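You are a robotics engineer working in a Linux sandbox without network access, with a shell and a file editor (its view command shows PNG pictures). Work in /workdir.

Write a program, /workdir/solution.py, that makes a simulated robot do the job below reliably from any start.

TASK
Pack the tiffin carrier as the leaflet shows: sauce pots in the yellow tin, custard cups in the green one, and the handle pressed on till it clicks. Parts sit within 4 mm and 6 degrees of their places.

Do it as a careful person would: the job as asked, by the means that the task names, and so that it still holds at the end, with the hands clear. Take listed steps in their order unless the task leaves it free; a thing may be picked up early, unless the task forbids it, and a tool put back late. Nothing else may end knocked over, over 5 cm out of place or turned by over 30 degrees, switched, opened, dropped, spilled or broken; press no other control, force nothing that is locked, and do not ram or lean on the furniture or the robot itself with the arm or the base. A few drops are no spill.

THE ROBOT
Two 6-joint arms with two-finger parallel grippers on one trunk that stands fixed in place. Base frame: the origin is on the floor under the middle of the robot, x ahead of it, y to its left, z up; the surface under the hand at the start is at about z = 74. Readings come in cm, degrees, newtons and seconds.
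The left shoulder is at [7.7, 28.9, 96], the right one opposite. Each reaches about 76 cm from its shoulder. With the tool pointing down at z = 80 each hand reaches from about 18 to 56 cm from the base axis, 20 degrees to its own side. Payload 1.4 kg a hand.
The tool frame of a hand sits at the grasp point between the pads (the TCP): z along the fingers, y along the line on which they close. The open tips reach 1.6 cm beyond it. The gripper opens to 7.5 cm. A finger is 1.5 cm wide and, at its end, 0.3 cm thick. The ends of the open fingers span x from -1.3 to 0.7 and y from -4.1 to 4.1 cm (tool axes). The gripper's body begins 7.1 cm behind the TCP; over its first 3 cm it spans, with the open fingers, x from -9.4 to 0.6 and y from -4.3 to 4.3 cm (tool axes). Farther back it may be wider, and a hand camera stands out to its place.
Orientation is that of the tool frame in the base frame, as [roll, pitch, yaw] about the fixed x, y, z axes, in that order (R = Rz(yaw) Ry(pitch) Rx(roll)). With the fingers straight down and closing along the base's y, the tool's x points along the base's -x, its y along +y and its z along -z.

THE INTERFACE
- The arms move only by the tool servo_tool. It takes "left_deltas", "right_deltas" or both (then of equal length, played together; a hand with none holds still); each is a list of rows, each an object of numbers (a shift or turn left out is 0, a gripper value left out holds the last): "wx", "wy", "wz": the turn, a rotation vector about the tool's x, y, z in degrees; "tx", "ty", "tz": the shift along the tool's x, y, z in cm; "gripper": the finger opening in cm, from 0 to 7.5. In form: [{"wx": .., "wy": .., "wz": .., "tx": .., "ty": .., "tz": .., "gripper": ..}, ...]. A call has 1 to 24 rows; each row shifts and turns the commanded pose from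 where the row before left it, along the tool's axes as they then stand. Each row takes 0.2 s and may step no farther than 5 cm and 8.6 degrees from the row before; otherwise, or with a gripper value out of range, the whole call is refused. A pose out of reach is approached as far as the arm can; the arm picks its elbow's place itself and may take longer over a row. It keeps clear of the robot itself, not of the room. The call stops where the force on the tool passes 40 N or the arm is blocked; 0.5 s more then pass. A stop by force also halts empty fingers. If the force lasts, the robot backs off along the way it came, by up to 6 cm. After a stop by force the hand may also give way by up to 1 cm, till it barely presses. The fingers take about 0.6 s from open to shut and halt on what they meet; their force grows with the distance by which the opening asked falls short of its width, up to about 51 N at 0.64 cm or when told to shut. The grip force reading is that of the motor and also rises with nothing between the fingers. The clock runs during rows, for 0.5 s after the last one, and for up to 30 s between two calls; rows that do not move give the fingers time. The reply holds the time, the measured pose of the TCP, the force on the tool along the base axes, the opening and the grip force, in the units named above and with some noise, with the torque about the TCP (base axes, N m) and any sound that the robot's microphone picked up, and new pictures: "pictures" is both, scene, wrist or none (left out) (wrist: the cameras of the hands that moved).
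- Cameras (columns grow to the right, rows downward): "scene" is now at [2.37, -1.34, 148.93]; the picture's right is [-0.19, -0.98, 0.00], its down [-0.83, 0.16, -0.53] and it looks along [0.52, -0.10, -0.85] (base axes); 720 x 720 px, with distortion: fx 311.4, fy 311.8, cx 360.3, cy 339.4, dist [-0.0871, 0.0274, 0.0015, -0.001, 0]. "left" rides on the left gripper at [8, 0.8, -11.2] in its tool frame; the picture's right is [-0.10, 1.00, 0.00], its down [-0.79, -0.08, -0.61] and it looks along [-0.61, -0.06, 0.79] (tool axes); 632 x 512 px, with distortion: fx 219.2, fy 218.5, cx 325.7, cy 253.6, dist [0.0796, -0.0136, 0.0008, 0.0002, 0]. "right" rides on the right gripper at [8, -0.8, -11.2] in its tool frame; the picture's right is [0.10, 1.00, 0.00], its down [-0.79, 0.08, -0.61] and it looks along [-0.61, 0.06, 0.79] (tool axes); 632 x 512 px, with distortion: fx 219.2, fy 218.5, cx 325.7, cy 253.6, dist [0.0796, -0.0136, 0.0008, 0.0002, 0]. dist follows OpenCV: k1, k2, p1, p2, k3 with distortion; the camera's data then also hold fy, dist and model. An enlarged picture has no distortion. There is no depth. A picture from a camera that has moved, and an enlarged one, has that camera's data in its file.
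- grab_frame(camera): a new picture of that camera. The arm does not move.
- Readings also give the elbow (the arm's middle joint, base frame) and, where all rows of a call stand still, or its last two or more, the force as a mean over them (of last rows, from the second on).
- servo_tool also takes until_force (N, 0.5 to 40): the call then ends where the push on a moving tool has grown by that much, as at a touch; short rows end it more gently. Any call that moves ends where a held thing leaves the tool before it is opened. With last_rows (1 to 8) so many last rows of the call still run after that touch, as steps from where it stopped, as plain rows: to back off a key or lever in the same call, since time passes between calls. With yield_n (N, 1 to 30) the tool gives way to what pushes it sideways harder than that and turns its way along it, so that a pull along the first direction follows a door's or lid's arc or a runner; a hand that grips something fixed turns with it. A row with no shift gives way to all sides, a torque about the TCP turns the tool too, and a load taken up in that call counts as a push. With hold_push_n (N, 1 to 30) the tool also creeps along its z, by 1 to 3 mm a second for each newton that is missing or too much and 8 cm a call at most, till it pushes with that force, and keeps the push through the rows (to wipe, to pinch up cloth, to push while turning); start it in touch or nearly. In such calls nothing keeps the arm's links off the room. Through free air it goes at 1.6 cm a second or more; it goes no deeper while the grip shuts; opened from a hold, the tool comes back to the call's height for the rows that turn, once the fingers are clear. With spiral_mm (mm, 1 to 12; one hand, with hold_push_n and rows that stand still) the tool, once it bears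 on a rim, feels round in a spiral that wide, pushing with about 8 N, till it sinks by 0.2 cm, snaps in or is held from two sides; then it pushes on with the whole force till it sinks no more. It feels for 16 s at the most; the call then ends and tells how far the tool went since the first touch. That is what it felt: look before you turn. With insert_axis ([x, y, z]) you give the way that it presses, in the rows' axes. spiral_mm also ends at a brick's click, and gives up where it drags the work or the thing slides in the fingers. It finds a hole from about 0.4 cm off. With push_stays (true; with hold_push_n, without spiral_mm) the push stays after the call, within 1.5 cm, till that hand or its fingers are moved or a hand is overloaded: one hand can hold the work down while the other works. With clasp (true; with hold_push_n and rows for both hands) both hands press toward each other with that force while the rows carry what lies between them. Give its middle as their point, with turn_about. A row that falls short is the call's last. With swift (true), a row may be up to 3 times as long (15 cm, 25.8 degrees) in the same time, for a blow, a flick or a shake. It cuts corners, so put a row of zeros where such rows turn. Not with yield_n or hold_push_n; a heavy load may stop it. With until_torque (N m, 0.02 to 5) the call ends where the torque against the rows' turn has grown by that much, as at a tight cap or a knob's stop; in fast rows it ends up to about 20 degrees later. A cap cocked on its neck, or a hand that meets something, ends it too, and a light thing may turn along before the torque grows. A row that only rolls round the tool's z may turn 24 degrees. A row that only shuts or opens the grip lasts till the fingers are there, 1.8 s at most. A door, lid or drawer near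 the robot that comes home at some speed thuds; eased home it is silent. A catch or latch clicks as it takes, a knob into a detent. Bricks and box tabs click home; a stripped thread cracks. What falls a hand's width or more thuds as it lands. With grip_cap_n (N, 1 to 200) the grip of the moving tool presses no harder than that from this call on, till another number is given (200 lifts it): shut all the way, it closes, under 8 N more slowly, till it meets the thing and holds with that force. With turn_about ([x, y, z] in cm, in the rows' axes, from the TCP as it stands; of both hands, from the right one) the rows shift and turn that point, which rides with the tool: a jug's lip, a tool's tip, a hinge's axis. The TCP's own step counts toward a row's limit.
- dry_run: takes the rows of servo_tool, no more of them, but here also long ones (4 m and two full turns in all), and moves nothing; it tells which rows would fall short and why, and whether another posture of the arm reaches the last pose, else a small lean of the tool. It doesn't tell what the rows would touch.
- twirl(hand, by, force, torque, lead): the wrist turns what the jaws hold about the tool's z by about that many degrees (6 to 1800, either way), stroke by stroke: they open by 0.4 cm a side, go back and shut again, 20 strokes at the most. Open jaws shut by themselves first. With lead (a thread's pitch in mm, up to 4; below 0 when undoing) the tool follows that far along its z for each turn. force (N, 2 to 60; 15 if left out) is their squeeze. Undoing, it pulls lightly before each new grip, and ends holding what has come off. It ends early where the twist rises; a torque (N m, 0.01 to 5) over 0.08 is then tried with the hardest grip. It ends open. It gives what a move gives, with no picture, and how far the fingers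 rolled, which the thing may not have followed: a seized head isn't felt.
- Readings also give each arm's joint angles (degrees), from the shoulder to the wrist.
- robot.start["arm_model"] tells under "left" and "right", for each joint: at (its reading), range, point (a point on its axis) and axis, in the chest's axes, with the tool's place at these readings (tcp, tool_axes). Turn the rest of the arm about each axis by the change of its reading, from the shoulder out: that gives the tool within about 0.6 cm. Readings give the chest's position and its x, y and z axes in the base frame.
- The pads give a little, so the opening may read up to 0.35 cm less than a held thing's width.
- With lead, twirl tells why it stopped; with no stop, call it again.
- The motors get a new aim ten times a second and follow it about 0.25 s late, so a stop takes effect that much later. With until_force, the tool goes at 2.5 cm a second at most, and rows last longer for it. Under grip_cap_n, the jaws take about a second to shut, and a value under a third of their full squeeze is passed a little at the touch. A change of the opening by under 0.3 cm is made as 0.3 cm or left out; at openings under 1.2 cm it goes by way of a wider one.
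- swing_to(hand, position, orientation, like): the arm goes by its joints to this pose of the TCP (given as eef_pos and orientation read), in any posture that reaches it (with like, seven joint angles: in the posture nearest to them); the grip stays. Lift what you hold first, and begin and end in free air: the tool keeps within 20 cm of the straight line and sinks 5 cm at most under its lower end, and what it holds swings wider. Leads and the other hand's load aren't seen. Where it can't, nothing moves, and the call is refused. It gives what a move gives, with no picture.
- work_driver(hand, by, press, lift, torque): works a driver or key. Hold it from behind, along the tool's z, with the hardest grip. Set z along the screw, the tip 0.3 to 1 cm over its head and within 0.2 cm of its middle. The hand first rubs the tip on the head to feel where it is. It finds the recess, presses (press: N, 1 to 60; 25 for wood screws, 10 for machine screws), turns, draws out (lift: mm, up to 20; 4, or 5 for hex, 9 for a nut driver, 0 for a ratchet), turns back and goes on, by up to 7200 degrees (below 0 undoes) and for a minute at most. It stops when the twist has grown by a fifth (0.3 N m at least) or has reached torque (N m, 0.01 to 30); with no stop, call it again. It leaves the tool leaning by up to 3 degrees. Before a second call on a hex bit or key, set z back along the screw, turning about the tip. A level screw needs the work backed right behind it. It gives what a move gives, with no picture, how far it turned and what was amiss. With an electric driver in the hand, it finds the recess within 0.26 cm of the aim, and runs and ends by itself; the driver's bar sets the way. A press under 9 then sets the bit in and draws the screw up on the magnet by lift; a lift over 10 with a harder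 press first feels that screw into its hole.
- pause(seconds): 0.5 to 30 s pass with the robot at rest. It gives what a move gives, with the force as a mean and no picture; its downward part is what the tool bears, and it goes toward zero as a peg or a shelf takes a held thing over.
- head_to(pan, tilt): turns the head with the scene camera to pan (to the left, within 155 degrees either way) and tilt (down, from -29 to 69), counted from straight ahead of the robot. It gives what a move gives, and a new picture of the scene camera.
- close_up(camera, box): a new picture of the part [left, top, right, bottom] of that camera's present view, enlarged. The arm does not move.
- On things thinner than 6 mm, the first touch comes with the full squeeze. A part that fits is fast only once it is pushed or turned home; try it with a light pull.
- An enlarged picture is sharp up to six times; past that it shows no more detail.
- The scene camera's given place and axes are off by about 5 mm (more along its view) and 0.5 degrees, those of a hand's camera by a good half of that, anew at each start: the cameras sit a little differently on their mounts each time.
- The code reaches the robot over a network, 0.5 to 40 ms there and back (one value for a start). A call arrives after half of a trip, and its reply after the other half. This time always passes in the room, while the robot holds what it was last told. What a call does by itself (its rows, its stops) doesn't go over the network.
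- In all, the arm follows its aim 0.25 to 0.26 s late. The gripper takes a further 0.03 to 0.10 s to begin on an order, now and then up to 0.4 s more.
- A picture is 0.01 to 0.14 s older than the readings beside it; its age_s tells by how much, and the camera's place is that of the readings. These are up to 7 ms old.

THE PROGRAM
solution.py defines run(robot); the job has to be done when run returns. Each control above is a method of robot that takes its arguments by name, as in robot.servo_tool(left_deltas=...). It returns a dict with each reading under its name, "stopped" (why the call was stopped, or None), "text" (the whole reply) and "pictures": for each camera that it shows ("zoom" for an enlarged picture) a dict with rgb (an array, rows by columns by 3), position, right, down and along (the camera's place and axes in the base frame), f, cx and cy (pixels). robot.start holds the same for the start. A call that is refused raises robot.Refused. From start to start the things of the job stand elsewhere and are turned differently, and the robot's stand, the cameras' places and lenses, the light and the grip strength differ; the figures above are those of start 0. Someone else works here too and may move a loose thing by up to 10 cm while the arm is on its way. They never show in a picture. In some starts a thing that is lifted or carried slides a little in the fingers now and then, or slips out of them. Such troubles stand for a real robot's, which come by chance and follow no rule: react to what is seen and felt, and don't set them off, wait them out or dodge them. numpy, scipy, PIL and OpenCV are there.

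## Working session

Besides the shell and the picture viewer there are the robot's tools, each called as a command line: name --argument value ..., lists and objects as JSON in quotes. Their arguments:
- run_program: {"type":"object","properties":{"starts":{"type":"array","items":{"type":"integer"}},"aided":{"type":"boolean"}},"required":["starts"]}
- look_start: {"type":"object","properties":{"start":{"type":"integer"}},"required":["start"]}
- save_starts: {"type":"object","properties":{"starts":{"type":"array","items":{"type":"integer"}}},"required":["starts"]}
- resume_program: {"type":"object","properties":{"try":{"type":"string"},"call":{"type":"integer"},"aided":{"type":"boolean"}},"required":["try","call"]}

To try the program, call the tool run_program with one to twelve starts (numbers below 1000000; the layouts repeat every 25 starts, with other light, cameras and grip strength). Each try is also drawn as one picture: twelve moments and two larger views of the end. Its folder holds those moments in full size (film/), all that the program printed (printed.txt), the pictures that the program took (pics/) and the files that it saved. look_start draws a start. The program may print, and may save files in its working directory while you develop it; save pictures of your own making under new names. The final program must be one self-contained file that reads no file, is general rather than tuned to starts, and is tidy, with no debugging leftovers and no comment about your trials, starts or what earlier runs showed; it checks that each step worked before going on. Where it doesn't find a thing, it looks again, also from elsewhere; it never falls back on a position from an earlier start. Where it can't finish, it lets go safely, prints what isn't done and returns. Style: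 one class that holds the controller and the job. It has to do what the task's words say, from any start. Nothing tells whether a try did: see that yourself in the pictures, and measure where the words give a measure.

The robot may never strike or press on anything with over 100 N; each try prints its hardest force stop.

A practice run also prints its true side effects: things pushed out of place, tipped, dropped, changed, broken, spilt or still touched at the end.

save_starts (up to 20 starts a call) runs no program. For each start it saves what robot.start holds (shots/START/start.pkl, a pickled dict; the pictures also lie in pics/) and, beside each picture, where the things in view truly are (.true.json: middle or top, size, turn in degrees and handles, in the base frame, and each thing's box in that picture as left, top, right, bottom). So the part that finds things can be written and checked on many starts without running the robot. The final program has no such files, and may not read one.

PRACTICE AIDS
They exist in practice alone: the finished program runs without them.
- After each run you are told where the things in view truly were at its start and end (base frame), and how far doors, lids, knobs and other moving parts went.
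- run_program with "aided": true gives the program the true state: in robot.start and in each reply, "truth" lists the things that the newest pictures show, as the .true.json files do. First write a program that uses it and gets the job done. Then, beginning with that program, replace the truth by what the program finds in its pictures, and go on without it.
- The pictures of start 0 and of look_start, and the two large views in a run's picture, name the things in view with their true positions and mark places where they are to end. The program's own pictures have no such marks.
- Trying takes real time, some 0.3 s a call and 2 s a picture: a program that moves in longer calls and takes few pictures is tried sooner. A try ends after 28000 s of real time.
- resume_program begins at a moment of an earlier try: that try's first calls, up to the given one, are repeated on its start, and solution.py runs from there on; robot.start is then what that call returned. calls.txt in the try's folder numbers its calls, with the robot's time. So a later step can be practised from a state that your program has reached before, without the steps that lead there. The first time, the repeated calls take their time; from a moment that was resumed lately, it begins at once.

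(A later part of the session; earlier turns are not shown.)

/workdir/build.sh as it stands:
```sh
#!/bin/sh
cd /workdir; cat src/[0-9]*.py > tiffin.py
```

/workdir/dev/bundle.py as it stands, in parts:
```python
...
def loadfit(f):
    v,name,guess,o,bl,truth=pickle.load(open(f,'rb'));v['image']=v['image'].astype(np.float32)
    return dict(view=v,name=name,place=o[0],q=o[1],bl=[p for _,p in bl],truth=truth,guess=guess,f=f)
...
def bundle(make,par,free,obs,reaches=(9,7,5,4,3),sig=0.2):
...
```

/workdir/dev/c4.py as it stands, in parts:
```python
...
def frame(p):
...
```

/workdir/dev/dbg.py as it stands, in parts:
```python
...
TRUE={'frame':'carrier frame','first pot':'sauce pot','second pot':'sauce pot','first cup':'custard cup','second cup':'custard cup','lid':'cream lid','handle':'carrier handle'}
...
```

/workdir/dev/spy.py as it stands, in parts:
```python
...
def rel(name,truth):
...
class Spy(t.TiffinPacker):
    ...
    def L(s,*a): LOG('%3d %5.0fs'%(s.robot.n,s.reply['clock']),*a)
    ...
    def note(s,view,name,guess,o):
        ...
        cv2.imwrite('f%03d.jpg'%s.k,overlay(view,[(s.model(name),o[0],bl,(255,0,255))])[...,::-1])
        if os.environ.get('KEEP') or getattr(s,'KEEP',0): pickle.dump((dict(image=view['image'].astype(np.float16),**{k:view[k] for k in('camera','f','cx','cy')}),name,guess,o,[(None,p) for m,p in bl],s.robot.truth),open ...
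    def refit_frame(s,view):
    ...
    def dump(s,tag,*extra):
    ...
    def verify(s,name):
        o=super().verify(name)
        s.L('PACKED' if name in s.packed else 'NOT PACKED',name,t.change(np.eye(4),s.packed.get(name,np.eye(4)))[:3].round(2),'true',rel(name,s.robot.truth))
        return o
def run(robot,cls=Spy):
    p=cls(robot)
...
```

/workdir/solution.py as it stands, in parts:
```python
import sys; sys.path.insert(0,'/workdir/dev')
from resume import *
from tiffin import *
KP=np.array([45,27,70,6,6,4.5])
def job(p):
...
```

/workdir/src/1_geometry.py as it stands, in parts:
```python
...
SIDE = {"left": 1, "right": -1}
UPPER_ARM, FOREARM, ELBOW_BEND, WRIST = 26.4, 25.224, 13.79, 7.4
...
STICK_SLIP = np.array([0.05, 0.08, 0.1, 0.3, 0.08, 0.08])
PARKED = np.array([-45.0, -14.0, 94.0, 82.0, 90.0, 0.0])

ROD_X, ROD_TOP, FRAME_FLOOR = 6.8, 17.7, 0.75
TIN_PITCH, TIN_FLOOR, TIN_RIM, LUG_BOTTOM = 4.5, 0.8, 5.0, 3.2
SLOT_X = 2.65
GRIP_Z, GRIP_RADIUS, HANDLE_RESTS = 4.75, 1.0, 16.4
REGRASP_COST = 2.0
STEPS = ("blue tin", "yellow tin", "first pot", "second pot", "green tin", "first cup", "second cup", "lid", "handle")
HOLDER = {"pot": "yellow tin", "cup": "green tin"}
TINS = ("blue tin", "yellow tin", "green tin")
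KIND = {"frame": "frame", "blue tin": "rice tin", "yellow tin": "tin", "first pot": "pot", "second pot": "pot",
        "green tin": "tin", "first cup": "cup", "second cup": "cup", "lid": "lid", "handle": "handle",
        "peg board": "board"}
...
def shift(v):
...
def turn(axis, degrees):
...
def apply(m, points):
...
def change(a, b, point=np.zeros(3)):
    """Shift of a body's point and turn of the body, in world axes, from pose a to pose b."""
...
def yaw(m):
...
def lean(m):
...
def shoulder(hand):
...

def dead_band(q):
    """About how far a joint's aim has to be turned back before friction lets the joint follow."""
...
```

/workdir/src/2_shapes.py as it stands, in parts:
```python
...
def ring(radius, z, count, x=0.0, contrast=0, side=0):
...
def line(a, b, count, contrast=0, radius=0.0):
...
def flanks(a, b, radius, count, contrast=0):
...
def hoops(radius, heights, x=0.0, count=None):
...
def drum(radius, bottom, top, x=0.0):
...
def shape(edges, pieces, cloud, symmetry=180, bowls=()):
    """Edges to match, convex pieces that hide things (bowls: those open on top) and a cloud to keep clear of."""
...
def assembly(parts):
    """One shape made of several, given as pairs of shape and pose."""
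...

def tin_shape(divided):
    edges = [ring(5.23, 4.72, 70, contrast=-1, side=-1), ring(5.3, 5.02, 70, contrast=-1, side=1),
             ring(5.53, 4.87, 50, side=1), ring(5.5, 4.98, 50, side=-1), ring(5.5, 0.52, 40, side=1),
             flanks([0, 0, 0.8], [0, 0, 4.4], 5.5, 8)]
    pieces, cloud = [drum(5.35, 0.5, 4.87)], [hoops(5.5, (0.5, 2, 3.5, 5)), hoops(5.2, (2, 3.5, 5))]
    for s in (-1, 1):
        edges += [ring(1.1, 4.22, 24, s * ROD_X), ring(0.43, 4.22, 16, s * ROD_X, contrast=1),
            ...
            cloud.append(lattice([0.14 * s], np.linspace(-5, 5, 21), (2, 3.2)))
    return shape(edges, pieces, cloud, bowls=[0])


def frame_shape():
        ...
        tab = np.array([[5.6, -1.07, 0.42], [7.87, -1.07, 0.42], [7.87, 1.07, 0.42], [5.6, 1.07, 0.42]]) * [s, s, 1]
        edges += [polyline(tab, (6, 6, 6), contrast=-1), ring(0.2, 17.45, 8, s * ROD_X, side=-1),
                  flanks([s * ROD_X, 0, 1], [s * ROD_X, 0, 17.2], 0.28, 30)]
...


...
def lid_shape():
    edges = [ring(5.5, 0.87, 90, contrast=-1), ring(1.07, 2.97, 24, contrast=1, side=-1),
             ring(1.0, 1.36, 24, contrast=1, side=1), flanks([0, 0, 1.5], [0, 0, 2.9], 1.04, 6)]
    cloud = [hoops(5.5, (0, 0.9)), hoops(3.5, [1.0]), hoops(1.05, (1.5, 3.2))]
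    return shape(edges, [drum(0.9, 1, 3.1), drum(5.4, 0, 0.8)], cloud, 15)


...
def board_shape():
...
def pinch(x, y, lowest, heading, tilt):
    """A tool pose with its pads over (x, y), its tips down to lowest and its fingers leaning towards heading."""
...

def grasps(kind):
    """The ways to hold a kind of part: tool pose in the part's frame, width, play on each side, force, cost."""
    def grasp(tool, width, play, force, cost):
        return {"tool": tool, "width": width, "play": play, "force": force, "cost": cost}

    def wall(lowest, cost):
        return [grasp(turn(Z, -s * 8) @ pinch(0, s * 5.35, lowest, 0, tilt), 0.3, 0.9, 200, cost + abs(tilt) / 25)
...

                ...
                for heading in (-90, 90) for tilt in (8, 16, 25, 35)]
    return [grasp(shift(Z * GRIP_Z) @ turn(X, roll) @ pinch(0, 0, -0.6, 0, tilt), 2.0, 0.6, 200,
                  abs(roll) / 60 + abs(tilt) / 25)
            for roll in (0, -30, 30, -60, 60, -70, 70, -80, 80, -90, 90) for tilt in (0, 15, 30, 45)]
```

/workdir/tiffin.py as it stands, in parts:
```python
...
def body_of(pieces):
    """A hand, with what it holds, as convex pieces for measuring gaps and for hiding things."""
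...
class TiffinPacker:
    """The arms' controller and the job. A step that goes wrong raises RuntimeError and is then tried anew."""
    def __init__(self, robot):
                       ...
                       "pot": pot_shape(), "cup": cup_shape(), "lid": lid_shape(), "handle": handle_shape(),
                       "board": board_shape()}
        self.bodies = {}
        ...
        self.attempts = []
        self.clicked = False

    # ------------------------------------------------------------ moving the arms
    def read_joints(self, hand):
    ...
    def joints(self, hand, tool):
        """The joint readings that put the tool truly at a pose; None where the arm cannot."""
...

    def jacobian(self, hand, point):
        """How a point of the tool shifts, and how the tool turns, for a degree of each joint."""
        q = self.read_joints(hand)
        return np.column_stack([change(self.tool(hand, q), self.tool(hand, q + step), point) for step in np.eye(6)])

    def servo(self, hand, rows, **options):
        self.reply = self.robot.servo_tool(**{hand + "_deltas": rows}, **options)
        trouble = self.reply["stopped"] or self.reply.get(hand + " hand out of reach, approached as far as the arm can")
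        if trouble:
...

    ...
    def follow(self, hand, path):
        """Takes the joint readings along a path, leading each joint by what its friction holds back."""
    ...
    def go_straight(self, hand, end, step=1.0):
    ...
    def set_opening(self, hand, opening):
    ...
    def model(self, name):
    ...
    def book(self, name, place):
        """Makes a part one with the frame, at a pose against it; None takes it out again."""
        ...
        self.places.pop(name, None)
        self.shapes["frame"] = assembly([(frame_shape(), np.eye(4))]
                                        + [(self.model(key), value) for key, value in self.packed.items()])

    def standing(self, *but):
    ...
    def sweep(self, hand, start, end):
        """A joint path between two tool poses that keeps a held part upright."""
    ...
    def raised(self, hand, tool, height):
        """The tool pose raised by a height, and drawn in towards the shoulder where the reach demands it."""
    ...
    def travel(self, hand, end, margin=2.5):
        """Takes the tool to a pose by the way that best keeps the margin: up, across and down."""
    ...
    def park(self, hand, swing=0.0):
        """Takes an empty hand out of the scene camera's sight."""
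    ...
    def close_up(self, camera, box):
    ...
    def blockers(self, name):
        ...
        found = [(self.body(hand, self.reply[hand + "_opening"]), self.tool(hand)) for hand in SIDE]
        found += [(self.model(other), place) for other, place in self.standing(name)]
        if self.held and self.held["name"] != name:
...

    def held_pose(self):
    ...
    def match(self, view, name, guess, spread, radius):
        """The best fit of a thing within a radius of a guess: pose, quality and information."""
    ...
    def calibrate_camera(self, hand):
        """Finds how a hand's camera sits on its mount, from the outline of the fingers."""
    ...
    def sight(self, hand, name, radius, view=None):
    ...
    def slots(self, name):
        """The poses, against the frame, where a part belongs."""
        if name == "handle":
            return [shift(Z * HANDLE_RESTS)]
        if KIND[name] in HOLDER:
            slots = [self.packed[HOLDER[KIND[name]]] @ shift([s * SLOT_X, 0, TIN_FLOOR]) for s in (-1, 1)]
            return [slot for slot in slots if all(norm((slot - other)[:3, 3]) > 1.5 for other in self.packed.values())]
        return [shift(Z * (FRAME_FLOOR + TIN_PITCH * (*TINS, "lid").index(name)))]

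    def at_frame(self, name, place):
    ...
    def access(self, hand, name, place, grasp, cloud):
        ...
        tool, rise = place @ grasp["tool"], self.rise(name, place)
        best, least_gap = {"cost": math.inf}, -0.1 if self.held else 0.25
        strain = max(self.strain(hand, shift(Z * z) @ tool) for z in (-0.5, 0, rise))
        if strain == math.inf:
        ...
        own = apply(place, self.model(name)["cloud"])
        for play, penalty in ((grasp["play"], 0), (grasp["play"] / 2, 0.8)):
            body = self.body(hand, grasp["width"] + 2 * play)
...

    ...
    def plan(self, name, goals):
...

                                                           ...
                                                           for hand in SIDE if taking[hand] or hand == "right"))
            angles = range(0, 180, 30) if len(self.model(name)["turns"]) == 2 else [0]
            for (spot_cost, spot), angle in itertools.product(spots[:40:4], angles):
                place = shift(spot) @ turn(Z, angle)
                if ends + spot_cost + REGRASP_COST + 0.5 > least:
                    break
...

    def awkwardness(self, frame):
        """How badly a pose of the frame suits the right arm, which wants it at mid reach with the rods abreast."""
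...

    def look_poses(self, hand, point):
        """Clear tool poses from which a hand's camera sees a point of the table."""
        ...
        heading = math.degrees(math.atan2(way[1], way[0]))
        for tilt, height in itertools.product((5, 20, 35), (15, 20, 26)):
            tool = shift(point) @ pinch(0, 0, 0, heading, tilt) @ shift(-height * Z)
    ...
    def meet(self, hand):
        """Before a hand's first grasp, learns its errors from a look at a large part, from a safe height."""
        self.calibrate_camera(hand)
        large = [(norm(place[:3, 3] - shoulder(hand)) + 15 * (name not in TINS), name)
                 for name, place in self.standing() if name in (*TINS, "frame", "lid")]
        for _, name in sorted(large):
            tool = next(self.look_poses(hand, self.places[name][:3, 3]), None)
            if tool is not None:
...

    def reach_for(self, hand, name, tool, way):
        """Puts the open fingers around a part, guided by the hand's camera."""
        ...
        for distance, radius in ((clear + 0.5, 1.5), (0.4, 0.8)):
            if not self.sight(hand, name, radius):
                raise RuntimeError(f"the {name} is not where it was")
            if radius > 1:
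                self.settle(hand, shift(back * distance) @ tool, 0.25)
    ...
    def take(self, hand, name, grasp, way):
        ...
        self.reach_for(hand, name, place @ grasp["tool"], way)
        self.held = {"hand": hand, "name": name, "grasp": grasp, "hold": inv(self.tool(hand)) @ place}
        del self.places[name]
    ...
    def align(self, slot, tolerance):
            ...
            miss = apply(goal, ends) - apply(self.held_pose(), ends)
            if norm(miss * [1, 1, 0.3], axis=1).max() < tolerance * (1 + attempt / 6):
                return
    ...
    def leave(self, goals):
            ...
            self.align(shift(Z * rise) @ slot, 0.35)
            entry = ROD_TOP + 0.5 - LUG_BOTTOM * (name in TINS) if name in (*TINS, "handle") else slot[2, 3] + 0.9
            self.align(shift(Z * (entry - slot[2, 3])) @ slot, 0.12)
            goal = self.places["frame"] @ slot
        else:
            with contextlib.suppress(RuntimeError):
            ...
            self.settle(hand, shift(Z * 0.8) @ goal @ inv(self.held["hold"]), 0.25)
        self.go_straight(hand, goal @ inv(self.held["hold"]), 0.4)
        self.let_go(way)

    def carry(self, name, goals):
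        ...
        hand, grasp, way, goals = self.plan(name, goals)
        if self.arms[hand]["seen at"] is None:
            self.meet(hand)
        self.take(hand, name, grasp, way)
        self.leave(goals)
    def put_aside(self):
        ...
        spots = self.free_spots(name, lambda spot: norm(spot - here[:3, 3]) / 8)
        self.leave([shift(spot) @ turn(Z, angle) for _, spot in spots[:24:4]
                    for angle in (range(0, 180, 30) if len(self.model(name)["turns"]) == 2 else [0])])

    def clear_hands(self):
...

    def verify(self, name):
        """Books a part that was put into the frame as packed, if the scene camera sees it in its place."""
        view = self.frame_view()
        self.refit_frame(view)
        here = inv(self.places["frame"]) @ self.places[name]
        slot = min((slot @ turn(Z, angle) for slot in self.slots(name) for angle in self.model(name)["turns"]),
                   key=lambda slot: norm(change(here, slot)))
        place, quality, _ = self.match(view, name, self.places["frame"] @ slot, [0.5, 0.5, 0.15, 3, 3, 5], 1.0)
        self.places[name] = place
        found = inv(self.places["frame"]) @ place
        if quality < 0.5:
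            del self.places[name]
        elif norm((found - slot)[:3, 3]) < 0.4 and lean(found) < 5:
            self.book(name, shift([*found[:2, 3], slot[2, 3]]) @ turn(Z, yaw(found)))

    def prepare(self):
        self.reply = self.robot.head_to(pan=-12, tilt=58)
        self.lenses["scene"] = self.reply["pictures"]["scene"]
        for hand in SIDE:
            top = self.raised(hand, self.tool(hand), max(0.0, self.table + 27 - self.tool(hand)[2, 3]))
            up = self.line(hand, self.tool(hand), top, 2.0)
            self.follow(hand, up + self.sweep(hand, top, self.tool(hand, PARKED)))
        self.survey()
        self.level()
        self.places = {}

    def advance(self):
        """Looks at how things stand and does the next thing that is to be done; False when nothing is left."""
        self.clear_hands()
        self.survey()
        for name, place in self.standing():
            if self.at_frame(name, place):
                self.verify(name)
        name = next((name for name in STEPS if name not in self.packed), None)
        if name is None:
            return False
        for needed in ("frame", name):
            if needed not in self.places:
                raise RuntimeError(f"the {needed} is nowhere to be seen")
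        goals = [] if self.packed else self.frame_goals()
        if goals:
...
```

View /tmp/m.png

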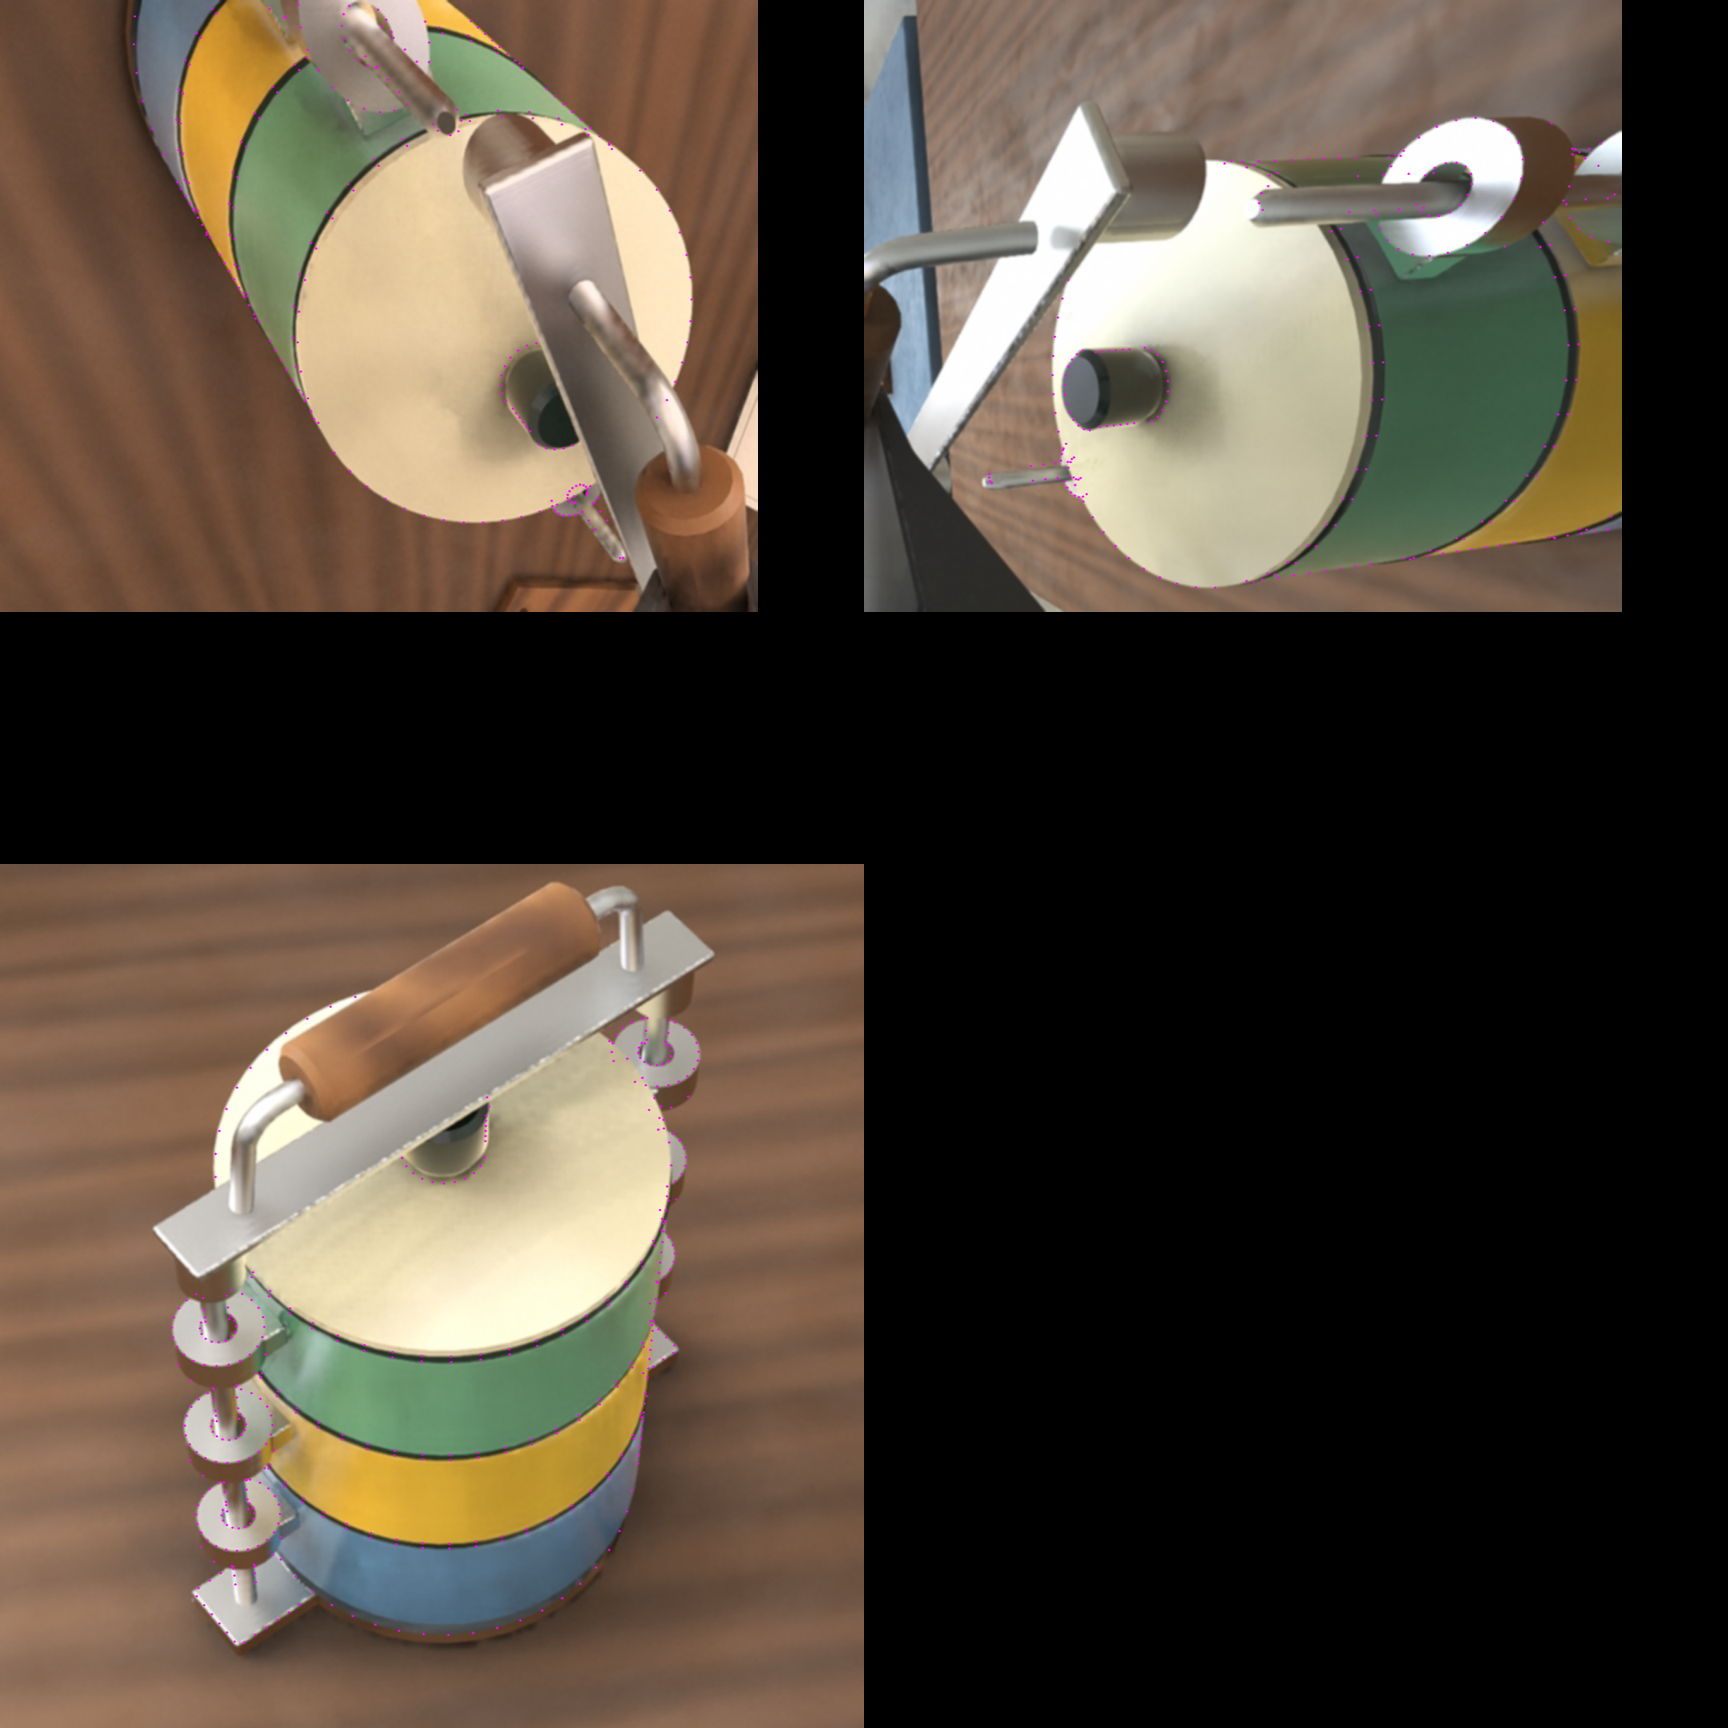

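```bash
cd /workdir; python3 - <<'EOF'
def sub(f,a,b,n=1):
    s=open(f).read();assert s.count(a)>=1,(f,a);open(f,'w').write(s.replace(a,b) if n==0 else s.replace(a,b,n))
g='src/1_geometry.py'
sub(g,"""ROD_X, ROD_TOP, FRAME_FLOOR = 6.8, 17.7, 0.75
TIN_PITCH, TIN_FLOOR, TIN_RIM, LUG_BOTTOM = 4.5, 0.8, 5.0, 3.2
SLOT_X = 2.65
GRIP_Z, GRIP_RADIUS, HANDLE_RESTS = 4.75, 1.0, 16.4
""","""ROD_X, ROD_TOP, SLOT_X = 6.8, 17.7, 2.65
TIN_FLOOR, TIN_RIM, LUG_BOTTOM = 0.72, 5.0, 3.2
GRIP_Z, GRIP_RADIUS = 4.75, 1.0
SEATS = {"blue tin": 0.79, "yellow tin": 5.27, "green tin": 9.75, "lid": 14.12, "handle": 16.4}
""")
sub(g,"PARKED =","STIFFNESS = np.array([120.0, 120.0, 110.0, 20.0, 20.0, 17.0])  # N cm for a degree\nPARKED =")
sub(g,"def dead_band(q):",'''def link_poses(hand, q):
    """The poses of the upper arm and of the forearm, each with its z along it."""
    upper = shift(shoulder(hand)) @ turn(Z, -SIDE[hand] * q[0]) @ shift(2 * X) @ turn(Y, q[1])
    return upper, upper @ shift(UPPER_ARM * Z) @ turn(Y, q[2] - ELBOW_BEND)


def dead_band(q):''')
f='src/2_shapes.py'
sub(f,'''def tin_shape(divided):
    edges = [ring(5.23, 4.72, 70, contrast=-1, side=-1), ring(5.3, 5.02, 70, contrast=-1, side=1),
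             ring(5.53, 4.87, 50, side=1), ring(5.5, 4.98, 50, side=-1), ring(5.5, 0.52, 40, side=1),
             flanks([0, 0, 0.8], [0, 0, 4.4], 5.5, 8)]
    pieces, cloud = [drum(5.35, 0.5, 4.87)], [hoops(5.5, (0.5, 2, 3.5, 5)), hoops(5.2, (2, 3.5, 5))]
''','''def tin_shape(divided, covered=False):
    edges = [flanks([0, 0, 0.8], [0, 0, 4.4], 5.5, 8)]
    if covered:
        edges += [ring(5.53, 4.79, 50, contrast=1, side=1), ring(5.49, 4.97, 50, contrast=-1, side=1)]
    else:
        edges += [ring(5.23, 4.72, 70, contrast=-1, side=-1), ring(5.3, 5.02, 70, contrast=-1, side=1),
                  ring(5.53, 4.85, 50, side=1), ring(5.5, 4.98, 50, side=-1), ring(5.5, 0.52, 40, side=1)]
    pieces, cloud = [drum(5.35, 0.5, 4.87)], [hoops(5.5, (0.5, 2, 3.5, 5)), hoops(5.2, (2, 3.5, 5))]
''')
sub(f,"return shape(edges, pieces, cloud, bowls=[0])","return shape(edges, pieces, cloud, bowls=[] if covered else [0])")
sub(f,'''    edges = [ring(5.5, 0.87, 90, contrast=-1), ring(1.07, 2.97, 24, contrast=1, side=-1),
             ring(1.0, 1.36, 24, contrast=1, side=1), flanks([0, 0, 1.5], [0, 0, 2.9], 1.04, 6)]
''','''    edges = [ring(5.52, 0.88, 90, contrast=-1, side=-1), ring(5.5, 0.62, 90, contrast=-1, side=1),
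             ring(1.07, 2.97, 24, contrast=1, side=-1), ring(1.02, 1.35, 24, contrast=1, side=1),
             flanks([0, 0, 1.5], [0, 0, 2.9], 1.02, 6)]
''')
sub(f,"[drum(0.9, 1, 3.1), drum(5.4, 0, 0.8)], cloud, 15)","[drum(0.9, 1, 3.1), np.vstack([drum(5.4, 0.1, 0.8), drum(1, 1, 1.25)])], cloud, 15)")
sub(f,"ring(0.2, 17.45, 8,","ring(0.2, 17.4, 8,")
sub(f,"for roll in (0, -30, 30, -60, 60, -70, 70, -80, 80, -90, 90) for tilt in (0, 15, 30, 45)]","for size in (0, 30, 60, 70, 80, 90, 105, 120) for roll in {-size, size} for tilt in (0, 15, 30, 45)]")
m='src/4_motion.py'
sub(m,'''"board": board_shape()}''','''"board": board_shape(), "covered tin": tin_shape(False, True),
                       "link": body_of([drum(4.3, -3, FOREARM + 3)])}''')
sub(m,'''    def jacobian(self, hand, point):
        """How a point of the tool shifts, and how the tool turns, for a degree of each joint."""
        q = self.read_joints(hand)
''','''    def jacobian(self, hand, point, q=None):
        """How a point of the tool shifts, and how the tool turns, for a degree of each joint."""
        q = self.read_joints(hand) if q is None else q
''')
sub(m,'''        trouble = self.reply["stopped"] or''','''        self.sounds += self.reply.get("heard", "")
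        trouble = self.reply["stopped"] or''')
sub(m,"        self.clicked = False\n",'        self.sounds = ""\n')
sub(m,'''        self.shapes["frame"] = assembly([(frame_shape(), np.eye(4))]
                                        + [(self.model(key), value) for key, value in self.packed.items()])
''','''        top = max([0] + [SEATS[key] for key in self.packed if key in SEATS])
        parts = [(self.model(key), value) if value[2, 3] > top - 0.5 or key == "lid"
                 else (self.shapes["covered tin"], value)
                 for key, value in self.packed.items() if key in SEATS or value[2, 3] > top]
        self.shapes["frame"] = assembly([(frame_shape(), np.eye(4))] + parts)
''')
v='src/5_seeing.py'
sub(v,'''        found += [(self.model(other), place) for other''','''        found += [(self.shapes["link"], link) for hand in SIDE for link in link_poses(hand, self.read_joints(hand))]
        found += [(self.model(other), place) for other''')
p='src/6_planning.py'
sub(p,'''        if name == "handle":
            return [shift(Z * HANDLE_RESTS)]
        if KIND[name] in HOLDER:
            slots = [self.packed[HOLDER[KIND[name]]] @ shift([s * SLOT_X, 0, TIN_FLOOR]) for s in (-1, 1)]
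            return [slot for slot in slots if all(norm((slot - other)[:3, 3]) > 1.5 for other in self.packed.values())]
        return [shift(Z * (FRAME_FLOOR + TIN_PITCH * (*TINS, "lid").index(name)))]
''','''        if name in SEATS:
            return [shift(Z * SEATS[name])]
        slots = [self.packed[HOLDER[KIND[name]]] @ shift([s * SLOT_X, 0, TIN_FLOOR]) for s in (-1, 1)]
        return [slot for slot in slots if all(norm((slot - other)[:3, 3]) > 1.5 for other in self.packed.values())]

    def stances(self, name, spot):
        """The poses in which a part may be left on a spot of the table; the handle lies on its side."""
        if name == "handle":
            lying = shift(0.9 * Z) @ turn(X, 88) @ shift(-2.9 * Z)
            return [shift(spot) @ turn(Z, angle) @ lying for angle in range(0, 360, 45)]
        return [shift(spot) @ turn(Z, angle) for angle in range(0, 180, 30 if len(self.model(name)["turns"]) == 2 else 180)]
''')
sub(p,'''        best, least_gap = {"cost": math.inf}, -0.1 if self.held else 0.25
''','''        best, least_gap = {"cost": math.inf}, -0.1 if self.held or self.at_frame(name, place) else 0.25
''')
sub(p,'''(grasp["play"] / 2, 0.8)):''','''(grasp["play"] / 2, 5 if self.held else 0.8)):''')
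sub(p,'''            angles = range(0, 180, 30) if len(self.model(name)["turns"]) == 2 else [0]
            for (spot_cost, spot), angle in itertools.product(spots[:40:4], angles):
                place = shift(spot) @ turn(Z, angle)
''','''            for spot_cost, place in ((cost, place) for cost, spot in spots[:40:4] for place in self.stances(name, spot)):
''')
sub(p,'''    def awkwardness(self''','''    def pressing_grasp(self):
        """The hand, grasp and access with which a push down on the resting handle bends the wrist least."""
        place, cloud, found = self.places["handle"], self.cloud("handle"), []
        for hand, roll, tilt, angle in itertools.product(SIDE, range(-15, 16, 5), (0, 8, 15), (0, 180)):
            grasp = handle_grasp(roll, tilt)
            way = self.access(hand, "handle", place @ turn(Z, angle), grasp, cloud)
            if way["cost"] < math.inf:
                levers = self.jacobian(hand, np.zeros(3), self.joints(hand, way["place"] @ grasp["tool"]))[2, 3:]
                found.append((way["cost"] + 20 * norm(levers) + self.attempts.count(hand), hand, grasp, way))
        if not found:
            raise RuntimeError("no hand reaches the handle from above")
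        _, hand, grasp, way = min(found, key=lambda entry: entry[0])
        self.attempts.append(hand)
        return hand, grasp, way

    def awkwardness(self''')
sub(f,'''def grasps(kind):
    """The ways to hold a kind of part: tool pose in the part's frame, width, play on each side, force, cost."""
    def grasp(tool, width, play, force, cost):
        return {"tool": tool, "width": width, "play": play, "force": force, "cost": cost}

''','''def grasp_of(tool, width, play, force, cost):
    """A way to hold a part: the tool's pose in the part's frame, the width held and the fingers' play on each side."""
    return {"tool": tool, "width": width, "play": play, "force": force, "cost": cost}


def handle_grasp(roll, tilt):
    tool = shift(Z * GRIP_Z) @ turn(X, roll) @ pinch(0, 0, -0.6, 0, tilt)
    return grasp_of(tool, 2 * GRIP_RADIUS, 0.6, 200, abs(roll) / 60 + tilt / 25)


def grasps(kind):
    """The ways to hold a kind of part."""
''')
s=open(f).read();i=s.index('    return [grasp(shift(Z * GRIP_Z)')
s=s[:i]+'''    return [handle_grasp(roll, tilt) for size in (0, 30, 60, 70, 80, 90, 105, 120) for roll in {-size, size}
            for tilt in (0, 15, 30, 45)]


'''
s=s.replace("[grasp(","[grasp_of(");open(f,'w').write(s)
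j='src/7_job.py'
sub(j,'''    def reach_for(self''','''    def search(self, name):
        """Looks with the hands' cameras for a thing that the scene camera does not see, first behind the frame."""
        spots = [np.array([x, y, self.table]) for x in (56, 34) for y in (-22, 2, -46, 26)]
        if "frame" in self.places:
            spots.insert(0, self.places["frame"][:3, 3] + 11 * X)
        for spot in spots:
            hand = "left" if spot[1] > 0 else "right"
            tool = next(self.look_poses(hand, spot, (26, 21, 16)), None)
            if tool is None:
                continue
            self.park("right" if hand == "left" else "left")
            self.meet(hand)
            self.travel(hand, tool, 3.0)
            self.detect(self.view(hand, spot + hoops(14, [0]), 1.0))
            if name in self.places:
                return
        raise RuntimeError(f"the {name} is nowhere to be seen")

    def reach_for(self''')
sub(j,'''    def look_poses(self, hand, point):''','''    def look_poses(self, hand, point, heights):''')
sub(j,"itertools.product((5, 20, 35), (15, 20, 26)):","itertools.product((5, 20, 35), heights):")
sub(j,"self.look_poses(hand, self.places[name][:3, 3])","self.look_poses(hand, self.places[name][:3, 3], (15, 20, 26))")
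sub(j,'''        self.calibrate_camera(hand)
        large''','''        if self.arms[hand]["seen at"] is not None:
            return
        self.calibrate_camera(hand)
        large''')
sub(j,'''        if self.arms[hand]["seen at"] is None:
            self.meet(hand)
        self.take''','''        self.meet(hand)
        self.take''')
sub(j,'''            if not self.sight(hand, name, radius):
                raise RuntimeError(f"the {name} is not where it was")
''','''            inside = self.at_frame(name, way["place"])
            if not (self.sight(hand, name, radius) or inside and self.sight(hand, "frame", radius)):
                del self.places[name]
                raise RuntimeError(f"the {name} is not where it was")
''')
sub(j,"norm(miss * [1, 1, 0.3], axis=1)","norm(miss * [1, 1, 0.5], axis=1)")
sub(j,'''            entry = ROD_TOP + 0.5 - LUG_BOTTOM * (name in TINS) if name in (*TINS, "handle") else slot[2, 3] + 0.9
            self.align(shift(Z * (entry - slot[2, 3])) @ slot, 0.12)
            goal = self.places["frame"] @ slot
''','''            threaded = ROD_TOP + 0.4 - LUG_BOTTOM * (name in TINS) - slot[2, 3]
            self.align(shift(Z * {"pot": 0.15, "cup": 0.15, "lid": 0.9}.get(KIND[name], threaded)) @ slot, 0.12)
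            goal = self.places["frame"] @ slot
''')
sub(j,'''        self.go_straight(hand, goal @ inv(self.held["hold"]), 0.4)
''','''        if name in SEATS or not self.at_frame(name, goal):
            self.go_straight(hand, goal @ inv(self.held["hold"]), 0.4)
''')
sub(j,'''        self.leave([shift(spot) @ turn(Z, angle) for _, spot in spots[:24:4]
                    for angle in (range(0, 180, 30) if len(self.model(name)["turns"]) == 2 else [0])])
''','''        goals = [place for _, spot in spots[:24:4] for place in self.stances(name, spot)]
        if name == "handle" and abs(self.held["hold"][2, 2]) > 0.7:
            goals = [shift(spot) @ turn(Z, angle) for _, spot in spots[:24:4] for angle in range(0, 180, 30)]
        self.leave(goals)

    def press(self):
        """Grips the resting handle from above and presses it down, harder and harder, until it clicks."""
        hand, grasp, way = self.pressing_grasp()
        self.meet(hand)
        self.reach_for(hand, "handle", way["place"] @ grasp["tool"], way)
        self.servo(hand, [{"gripper": 0}, {}, {}], grip_cap_n=grasp["force"])
        start, rest = self.tool(hand), self.arms[hand]["aim"]
        jacobian = self.jacobian(hand, apply(inv(start) @ way["place"], Z * GRIP_Z))
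        try:
            for force in np.arange(4, 31, 3):
                drift = change(start, self.tool(hand))[:2]
                if self.clicked() or norm(drift) > 1.0:
                    break
                push = np.degrees(jacobian[:3].T @ np.r_[-4 * drift, -force]) / STIFFNESS
                self.aim(hand, np.linspace(self.arms[hand]["aim"], rest + push, 4)[1:])
        finally:
            self.aim(hand, np.linspace(self.arms[hand]["aim"], rest, 7)[1:])
            self.set_opening(hand, way["opening"] + 1)
            self.go_straight(hand, shift(4 * way["back"]) @ self.tool(hand), 0.6)
        if not self.clicked():
            raise RuntimeError("the handle did not click")

    def clicked(self):
        return "snap" in self.sounds or "click" in self.sounds
''')
sub(j,'''        self.held = {"hand": hand''','''        self.sounds = ""
        self.held = {"hand": hand''')
s=open(j).read();i=s.index('    def verify(self')
s=s[:i]+'''    def verify(self, name):
        """Books a part that was put into the frame as packed, if the scene camera sees it in its place."""
        view = self.frame_view()
        self.refit_frame(view)
        here = inv(self.places["frame"]) @ self.places[name]
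        slot = min((slot @ turn(Z, angle) for slot in self.slots(name) for angle in self.model(name)["turns"]),
                   key=lambda slot: norm(change(here, slot)))
        spread = [0.5, 0.5, 0.02 if KIND[name] in HOLDER else 0.2, 3, 3, 5]
        place, quality, _ = self.match(view, name, self.places["frame"] @ slot, spread, 1.0)
        self.places[name] = place
        found = inv(self.places["frame"]) @ place
        redone = sum(attempt[0] == name for attempt in self.attempts) > 3
        fits = norm((found - slot)[:3, 3]) < (0.36 if redone or name in SEATS else 0.28) and lean(found) < 4
        if quality < 0.5:
            del self.places[name]
        elif fits and (name != "handle" or self.clicked()):
            self.book(name, shift([*found[:2, 3], slot[2, 3]]) @ turn(Z, yaw(found)))
        return quality >= 0.5 and fits

    def prepare(self):
        """Takes both arms out of the way and finds the table."""
        self.reply = self.robot.head_to(pan=-12, tilt=58)
        self.lenses["scene"] = self.reply["pictures"]["scene"]
        for hand in SIDE:
            top = self.raised(hand, self.tool(hand), max(0.0, self.table + 27 - self.tool(hand)[2, 3]))
            up = self.line(hand, self.tool(hand), top, 2.0)
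            self.follow(hand, up + self.sweep(hand, top, self.tool(hand, PARKED)))
        self.survey()
        self.level()
        self.places = {}

    def undone(self):
        return [name for name in STEPS if name not in self.packed]

    def advance(self):
        """Looks at how things stand and does the next thing that is to be done."""
        self.clear_hands()
        self.survey()
        if "frame" not in self.places:
            self.search("frame")
        name = self.undone()[0]
        if name in self.places and self.at_frame(name, self.places[name]) and self.verify(name):
            if name not in self.packed:
                self.press()
            return
        if name not in self.places:
            self.search(name)
            return
        goals = [] if self.packed else self.frame_goals()
        if goals:
            self.carry("frame", goals[:1])
        else:
            self.carry(name, [self.places["frame"] @ slot for slot in self.slots(name)])

    def attempt(self, step):
        """Whether a step went through."""
        try:
            step()
            return True
        except (RuntimeError, self.robot.Refused) as trouble:
            self.report(trouble)
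            return False

    def run(self):
        troubles = 0 if self.attempt(self.prepare) or self.attempt(self.prepare) else math.inf
        for _ in range(60):
            if not self.undone() or troubles > 12:
                break
            troubles += not self.attempt(self.advance)
        self.attempt(self.clear_hands)
        print("Not done: " + ", ".join(self.undone()) if self.undone() else "The tiffin carrier is packed.")

    def report(self, trouble):
        print(f"Trying anew: {trouble}")


def run(robot):
    TiffinPacker(robot).run()
'''
open(j,'w').write(s)
sp='dev/spy.py'
sub(sp,"if os.environ.get('KEEP') or getattr(s,'KEEP',0): pickle.dump((dict(image=view['image'].astype(np.float16),","if name.split()[-1] in getattr(s,'KEEP',()): pickle.dump((dict(image=cv2.imencode('.png',view['image'].round().astype(np.uint8))[1],")
sub(sp,"def run(robot,cls=Spy):",'''    def true(s,tag,name):
        s.close_up('scene',[240,180,480,420]);s.L('  TRUE',tag,rel(name,s.robot.truth),'est',(t.inv(s.places['frame'])@(s.held_pose() if s.held else s.places[name]))[:3,3].round(2))
    def let_go(s,way):
        name,hand=s.held['name'],s.held['hand']
        if not(getattr(s,'KEEP',0) and s.at_frame(name,s.held_pose()) and t.KIND[name] in t.HOLDER): return super().let_go(way)
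        s.close_up(hand,[200,150,440,344]);s.L('  TRUE held',rel(name,s.robot.truth),'est',(t.inv(s.places['frame'])@s.held_pose())[:3,3].round(2),'open',way['opening'])
        place=s.held_pose();s.set_opening(hand,way['opening'])
        v=s.view(hand,t.apply(s.places['frame'],s.model('frame')['cloud']),.8);s.L('  TRUE open',rel(name,s.robot.truth))
        a=s.match(v,'frame',s.places['frame'],[.8]*3+[1.6]*3,.8)[0];b=s.match(v,name,place,[.7]*3+[5]*3,1.2)[0];s.L('  REL',t.change(np.eye(4),t.inv(a)@b)[:3].round(2),'lean %.1f'%t.lean(t.inv(a)@b))
        super().let_go(way)
    def aim(s,hand,aims):
        super().aim(hand,aims)
        if getattr(s,'pressing',0): s.L('  push',s.tool(hand)[:3,3].round(2),'lead',(s.arms[hand]['aim']-s.read_joints(hand)).round(1),'F',s.reply[hand+'_contact_force'],s.reply[hand+'_wrist_torque'])
    def press(s):
        s.dump('press');s.L('PRESS');s.pressing=1
        try: super().press()
        finally: s.pressing=0
    def search(s,name): s.L('SEARCH',name);s.dump('search');super().search(name)
def run(robot,cls=Spy):''')
sub(sp,"    def true(s,tag,name):\n        s.close_up('scene',[240,180,480,420]);s.L('  TRUE',tag,rel(name,s.robot.truth),'est',(t.inv(s.places['frame'])@(s.held_pose() if s.held else s.places[name]))[:3,3].round(2))\n","")
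sub(sp,"t.change(np.eye(4),s.packed.get(name,np.eye(4)))[:3].round(2)","t.change(np.eye(4),s.packed[name] if name in s.packed else t.inv(s.places['frame'])@s.places.get(name,s.places['frame']))[:3].round(2)")
sub('dev/bundle.py',"v['image']=v['image'].astype(np.float32)","v['image']=(v['image'] if v['image'].ndim==3 else cv2.imdecode(v['image'],1)).astype(np.float32)")
open('solution.py','w').write('''import sys; sys.path.insert(0,'/workdir/dev')
from spy import *
Spy.KEEP=('pot','cup','lid','frame')
''')
EOF
./build.sh; python3 -c "import tiffin"; grep -n "HANDLE_RESTS\|TIN_PITCH\|FRAME_FLOOR" tiffin.py; df -h /workdir | tail -1; du -sh runs
```

```text
/dev/vda        252G  2.8G   79G   4% /
1.3G	runs
```

```bash
cd /workdir; sed -i 's/self.attempts.count(hand), hand/self.attempts.count(("press", hand)), hand/; s/self.attempts.append(hand)/self.attempts.append(("press", hand))/' src/6_planning.py; ./build.sh
```

```text
(no output)
```

run_program --starts '[1,7,0,2]' --aided true

```text
start 1: the program ran to its end; ended at 642 s after 538 calls; force stops 0; side effects: none; picture: runs/023_start1/film.png
truly, at the start (base frame, cm): carrier frame middle [44.2, -7.7, 82.8], turned 178.0 degrees; blue tin middle [32.9, 12.2, 76.5], turned 17.0 degrees; yellow tin middle [52.4, 11.8, 76.5], turned 76.0 degrees; green tin middle [34.0, -24.0, 76.5], turned -90.0 degrees; sauce pot middle [50.9, 27.8, 75.4], turned 101.0 degrees; sauce pot middle [50.9, 34.9, 75.4], turned -148.0 degrees; custard cup middle [31.6, -36.2, 75.3], turned 119.0 degrees; custard cup middle [24.2, -22.9, 75.3], turned 66.0 degrees; cream lid middle [49.3, -22.2, 75.6], turned 76.0 degrees; carrier handle middle [49.0, -45.9, 75.8], turned -105.0 degrees; peg board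 middle [51.9, -38.2, 75.1], turned -63.0 degrees
truly, at the end (base frame, cm): carrier frame middle [42.8, -6.8, 82.8], turned 121.0 degrees; blue tin middle [42.9, -6.8, 77.3], turned -59.0 degrees; yellow tin middle [42.9, -6.9, 81.8], turned -58.0 degrees; green tin middle [42.8, -6.9, 86.3], turned -58.0 degrees; sauce pot middle [44.3, -9.2, 81.4], turned 42.0 degrees; sauce pot middle [41.5, -4.7, 81.4], turned -40.0 degrees; custard cup middle [44.3, -9.2, 85.8], turned -104.0 degrees; custard cup middle [41.4, -4.6, 85.8], turned -5.0 degrees; cream lid middle [43.0, -6.9, 89.7], turned 93.0 degrees; carrier handle middle [42.8, -6.8, 93.2], turned 122.0 degrees
T 427 the lid is not where it was
The tiffin carrier is packed.
packed 9

start 7: the program ran to its end; ended at 656 s after 557 calls; force stops 0; side effects: none; picture: runs/023_start7/film.png
truly, at the start (base frame, cm): carrier frame middle [48.0, -5.0, 82.8], turned -90.0 degrees; blue tin middle [41.9, 15.2, 76.5], turned 89.0 degrees; yellow tin middle [60.1, 35.1, 76.5], turned 147.0 degrees; green tin middle [35.1, -10.0, 76.5], turned -88.0 degrees; sauce pot middle [40.7, 41.2, 75.4], turned -179.0 degrees; sauce pot middle [33.0, 29.5, 75.4], turned -143.0 degrees; custard cup middle [38.9, -30.7, 75.3], turned -18.0 degrees; custard cup middle [48.9, -48.7, 75.3], turned -162.0 degrees; cream lid middle [51.8, -21.4, 75.6], turned 91.0 degrees; carrier handle middle [63.0, -47.8, 75.5], turned -61.0 degrees; peg board middle [62.6, -38.9, 75.1], turned -128.0 degrees
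truly, at the end (base frame, cm): carrier frame middle [47.5, -8.3, 82.8], turned -50.0 degrees; blue tin middle [47.6, -8.4, 77.3], turned 130.0 degrees; yellow tin middle [47.5, -8.4, 81.8], turned 130.0 degrees; green tin middle [47.5, -8.4, 86.3], turned -50.0 degrees; sauce pot middle [49.2, -10.5, 81.4], turned 177.0 degrees; sauce pot middle [45.8, -6.5, 81.4], turned 61.0 degrees; cream lid middle [47.7, -8.4, 89.7], turned 115.0 degrees; carrier handle middle [47.5, -8.3, 93.2], turned 130.0 degrees
T 182 the first pot is not where it was
The tiffin carrier is packed.
packed 9

start 0: the program ran to its end; ended at 647 s after 552 calls; force stops 0; side effects: none; picture: runs/023_start0/film.png
truly, at the start (base frame, cm): carrier frame middle [52.9, -10.4, 82.8], turned -91.0 degrees; blue tin middle [37.3, 4.7, 76.5], turned -93.0 degrees; yellow tin middle [58.4, 9.3, 76.5], turned -112.0 degrees; green tin middle [34.0, -17.1, 76.5], turned 77.0 degrees; sauce pot middle [39.2, 32.4, 75.4], turned -88.0 degrees; sauce pot middle [45.0, 22.3, 75.4], turned 9.0 degrees; custard cup middle [50.7, -58.1, 75.3], turned 162.0 degrees; custard cup middle [42.5, -50.2, 75.3], turned -115.0 degrees; cream lid middle [55.1, -27.2, 75.6], turned 86.0 degrees; carrier handle middle [37.6, -40.8, 74.9], turned 148.0 degrees; peg board middle [57.0, -41.0, 75.1], turned -90.0 degrees
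truly, at the end (base frame, cm): carrier frame middle [47.0, -11.8, 82.8], turned -65.0 degrees; blue tin middle [47.1, -12.0, 77.3], turned -66.0 degrees; yellow tin middle [47.1, -11.9, 81.8], turned -65.0 degrees; green tin middle [47.1, -11.9, 86.3], turned 115.0 degrees; sauce pot middle [48.2, -14.3, 81.4], turned -108.0 degrees; sauce pot middle [46.0, -9.5, 81.4], turned -171.0 degrees; custard cup middle [48.3, -14.4, 85.8], turned -159.0 degrees; custard cup middle [46.0, -9.5, 85.8], turned -120.0 degrees; cream lid middle [47.1, -11.8, 89.7], turned 116.0 degrees; carrier handle middle [47.0, -11.8, 93.2], turned 114.0 degrees
T 18 the frame is not where it was
T 473 the handle is not where it was
The tiffin carrier is packed.
packed 9

start 2: the program ran to its end; ended at 595 s after 559 calls; force stops 0; side effects: none; picture: runs/023_start2/film.png
truly, at the start (base frame, cm): carrier frame middle [50.9, -11.9, 82.8], turned -46.0 degrees; blue tin middle [32.2, 11.8, 76.5], turned -122.0 degrees; yellow tin middle [52.2, 5.8, 76.5], turned 4.0 degrees; green tin middle [28.2, -28.2, 76.5], turned 94.0 degrees; sauce pot middle [61.0, 24.3, 75.4], turned 120.0 degrees; sauce pot middle [39.9, 32.1, 75.4], turned 17.0 degrees; custard cup middle [41.6, -27.4, 75.3], turned -70.0 degrees; custard cup middle [27.0, -49.9, 75.3], turned 171.0 degrees; cream lid middle [54.7, -31.3, 75.6], turned -168.0 degrees; carrier handle middle [54.3, -49.5, 75.2], turned 159.0 degrees; peg board middle [45.7, -45.0, 75.1], turned -69.0 degrees; copper cooler middle [32.0, 80.6, 79.1], turned -90.0 degrees
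truly, at the end (base frame, cm): carrier frame middle [46.0, -13.2, 82.8], turned -68.0 degrees; blue tin middle [46.0, -13.2, 77.3], turned -68.0 degrees; yellow tin middle [46.1, -13.2, 81.8], turned -69.0 degrees; green tin middle [46.1, -13.2, 86.3], turned 112.0 degrees; sauce pot middle [45.1, -10.8, 81.4], turned -164.0 degrees; cream lid middle [46.2, -13.4, 89.7], turned -147.0 degrees; carrier handle middle [54.3, -49.5, 75.2], turned 159.0 degrees; peg board middle [45.7, -45.0, 75.1], turned -69.0 degrees
T 298 the right arm was stopped: row 1 (row 1: the arm would meet the robot'
T 308 the right arm was stopped: row 1 (row 1: the arm would meet the robot'
T 318 the right arm was stopped: row 2 (row 2: the arm would meet the robot'
T 541 no grasp brings the handle to its place
T 543 no grasp brings the handle to its place
T 545 no grasp brings the handle to its place
T 547 no grasp brings the handle to its place
T 549 no grasp brings the handle to its place
T 551 no grasp brings the handle to its place
T 553 no grasp brings the handle to its place
T 555 no grasp brings the handle to its place
T 557 no grasp brings the handle to its place
T 559 no grasp brings the handle to its place
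Not done: handle
packed 8
```

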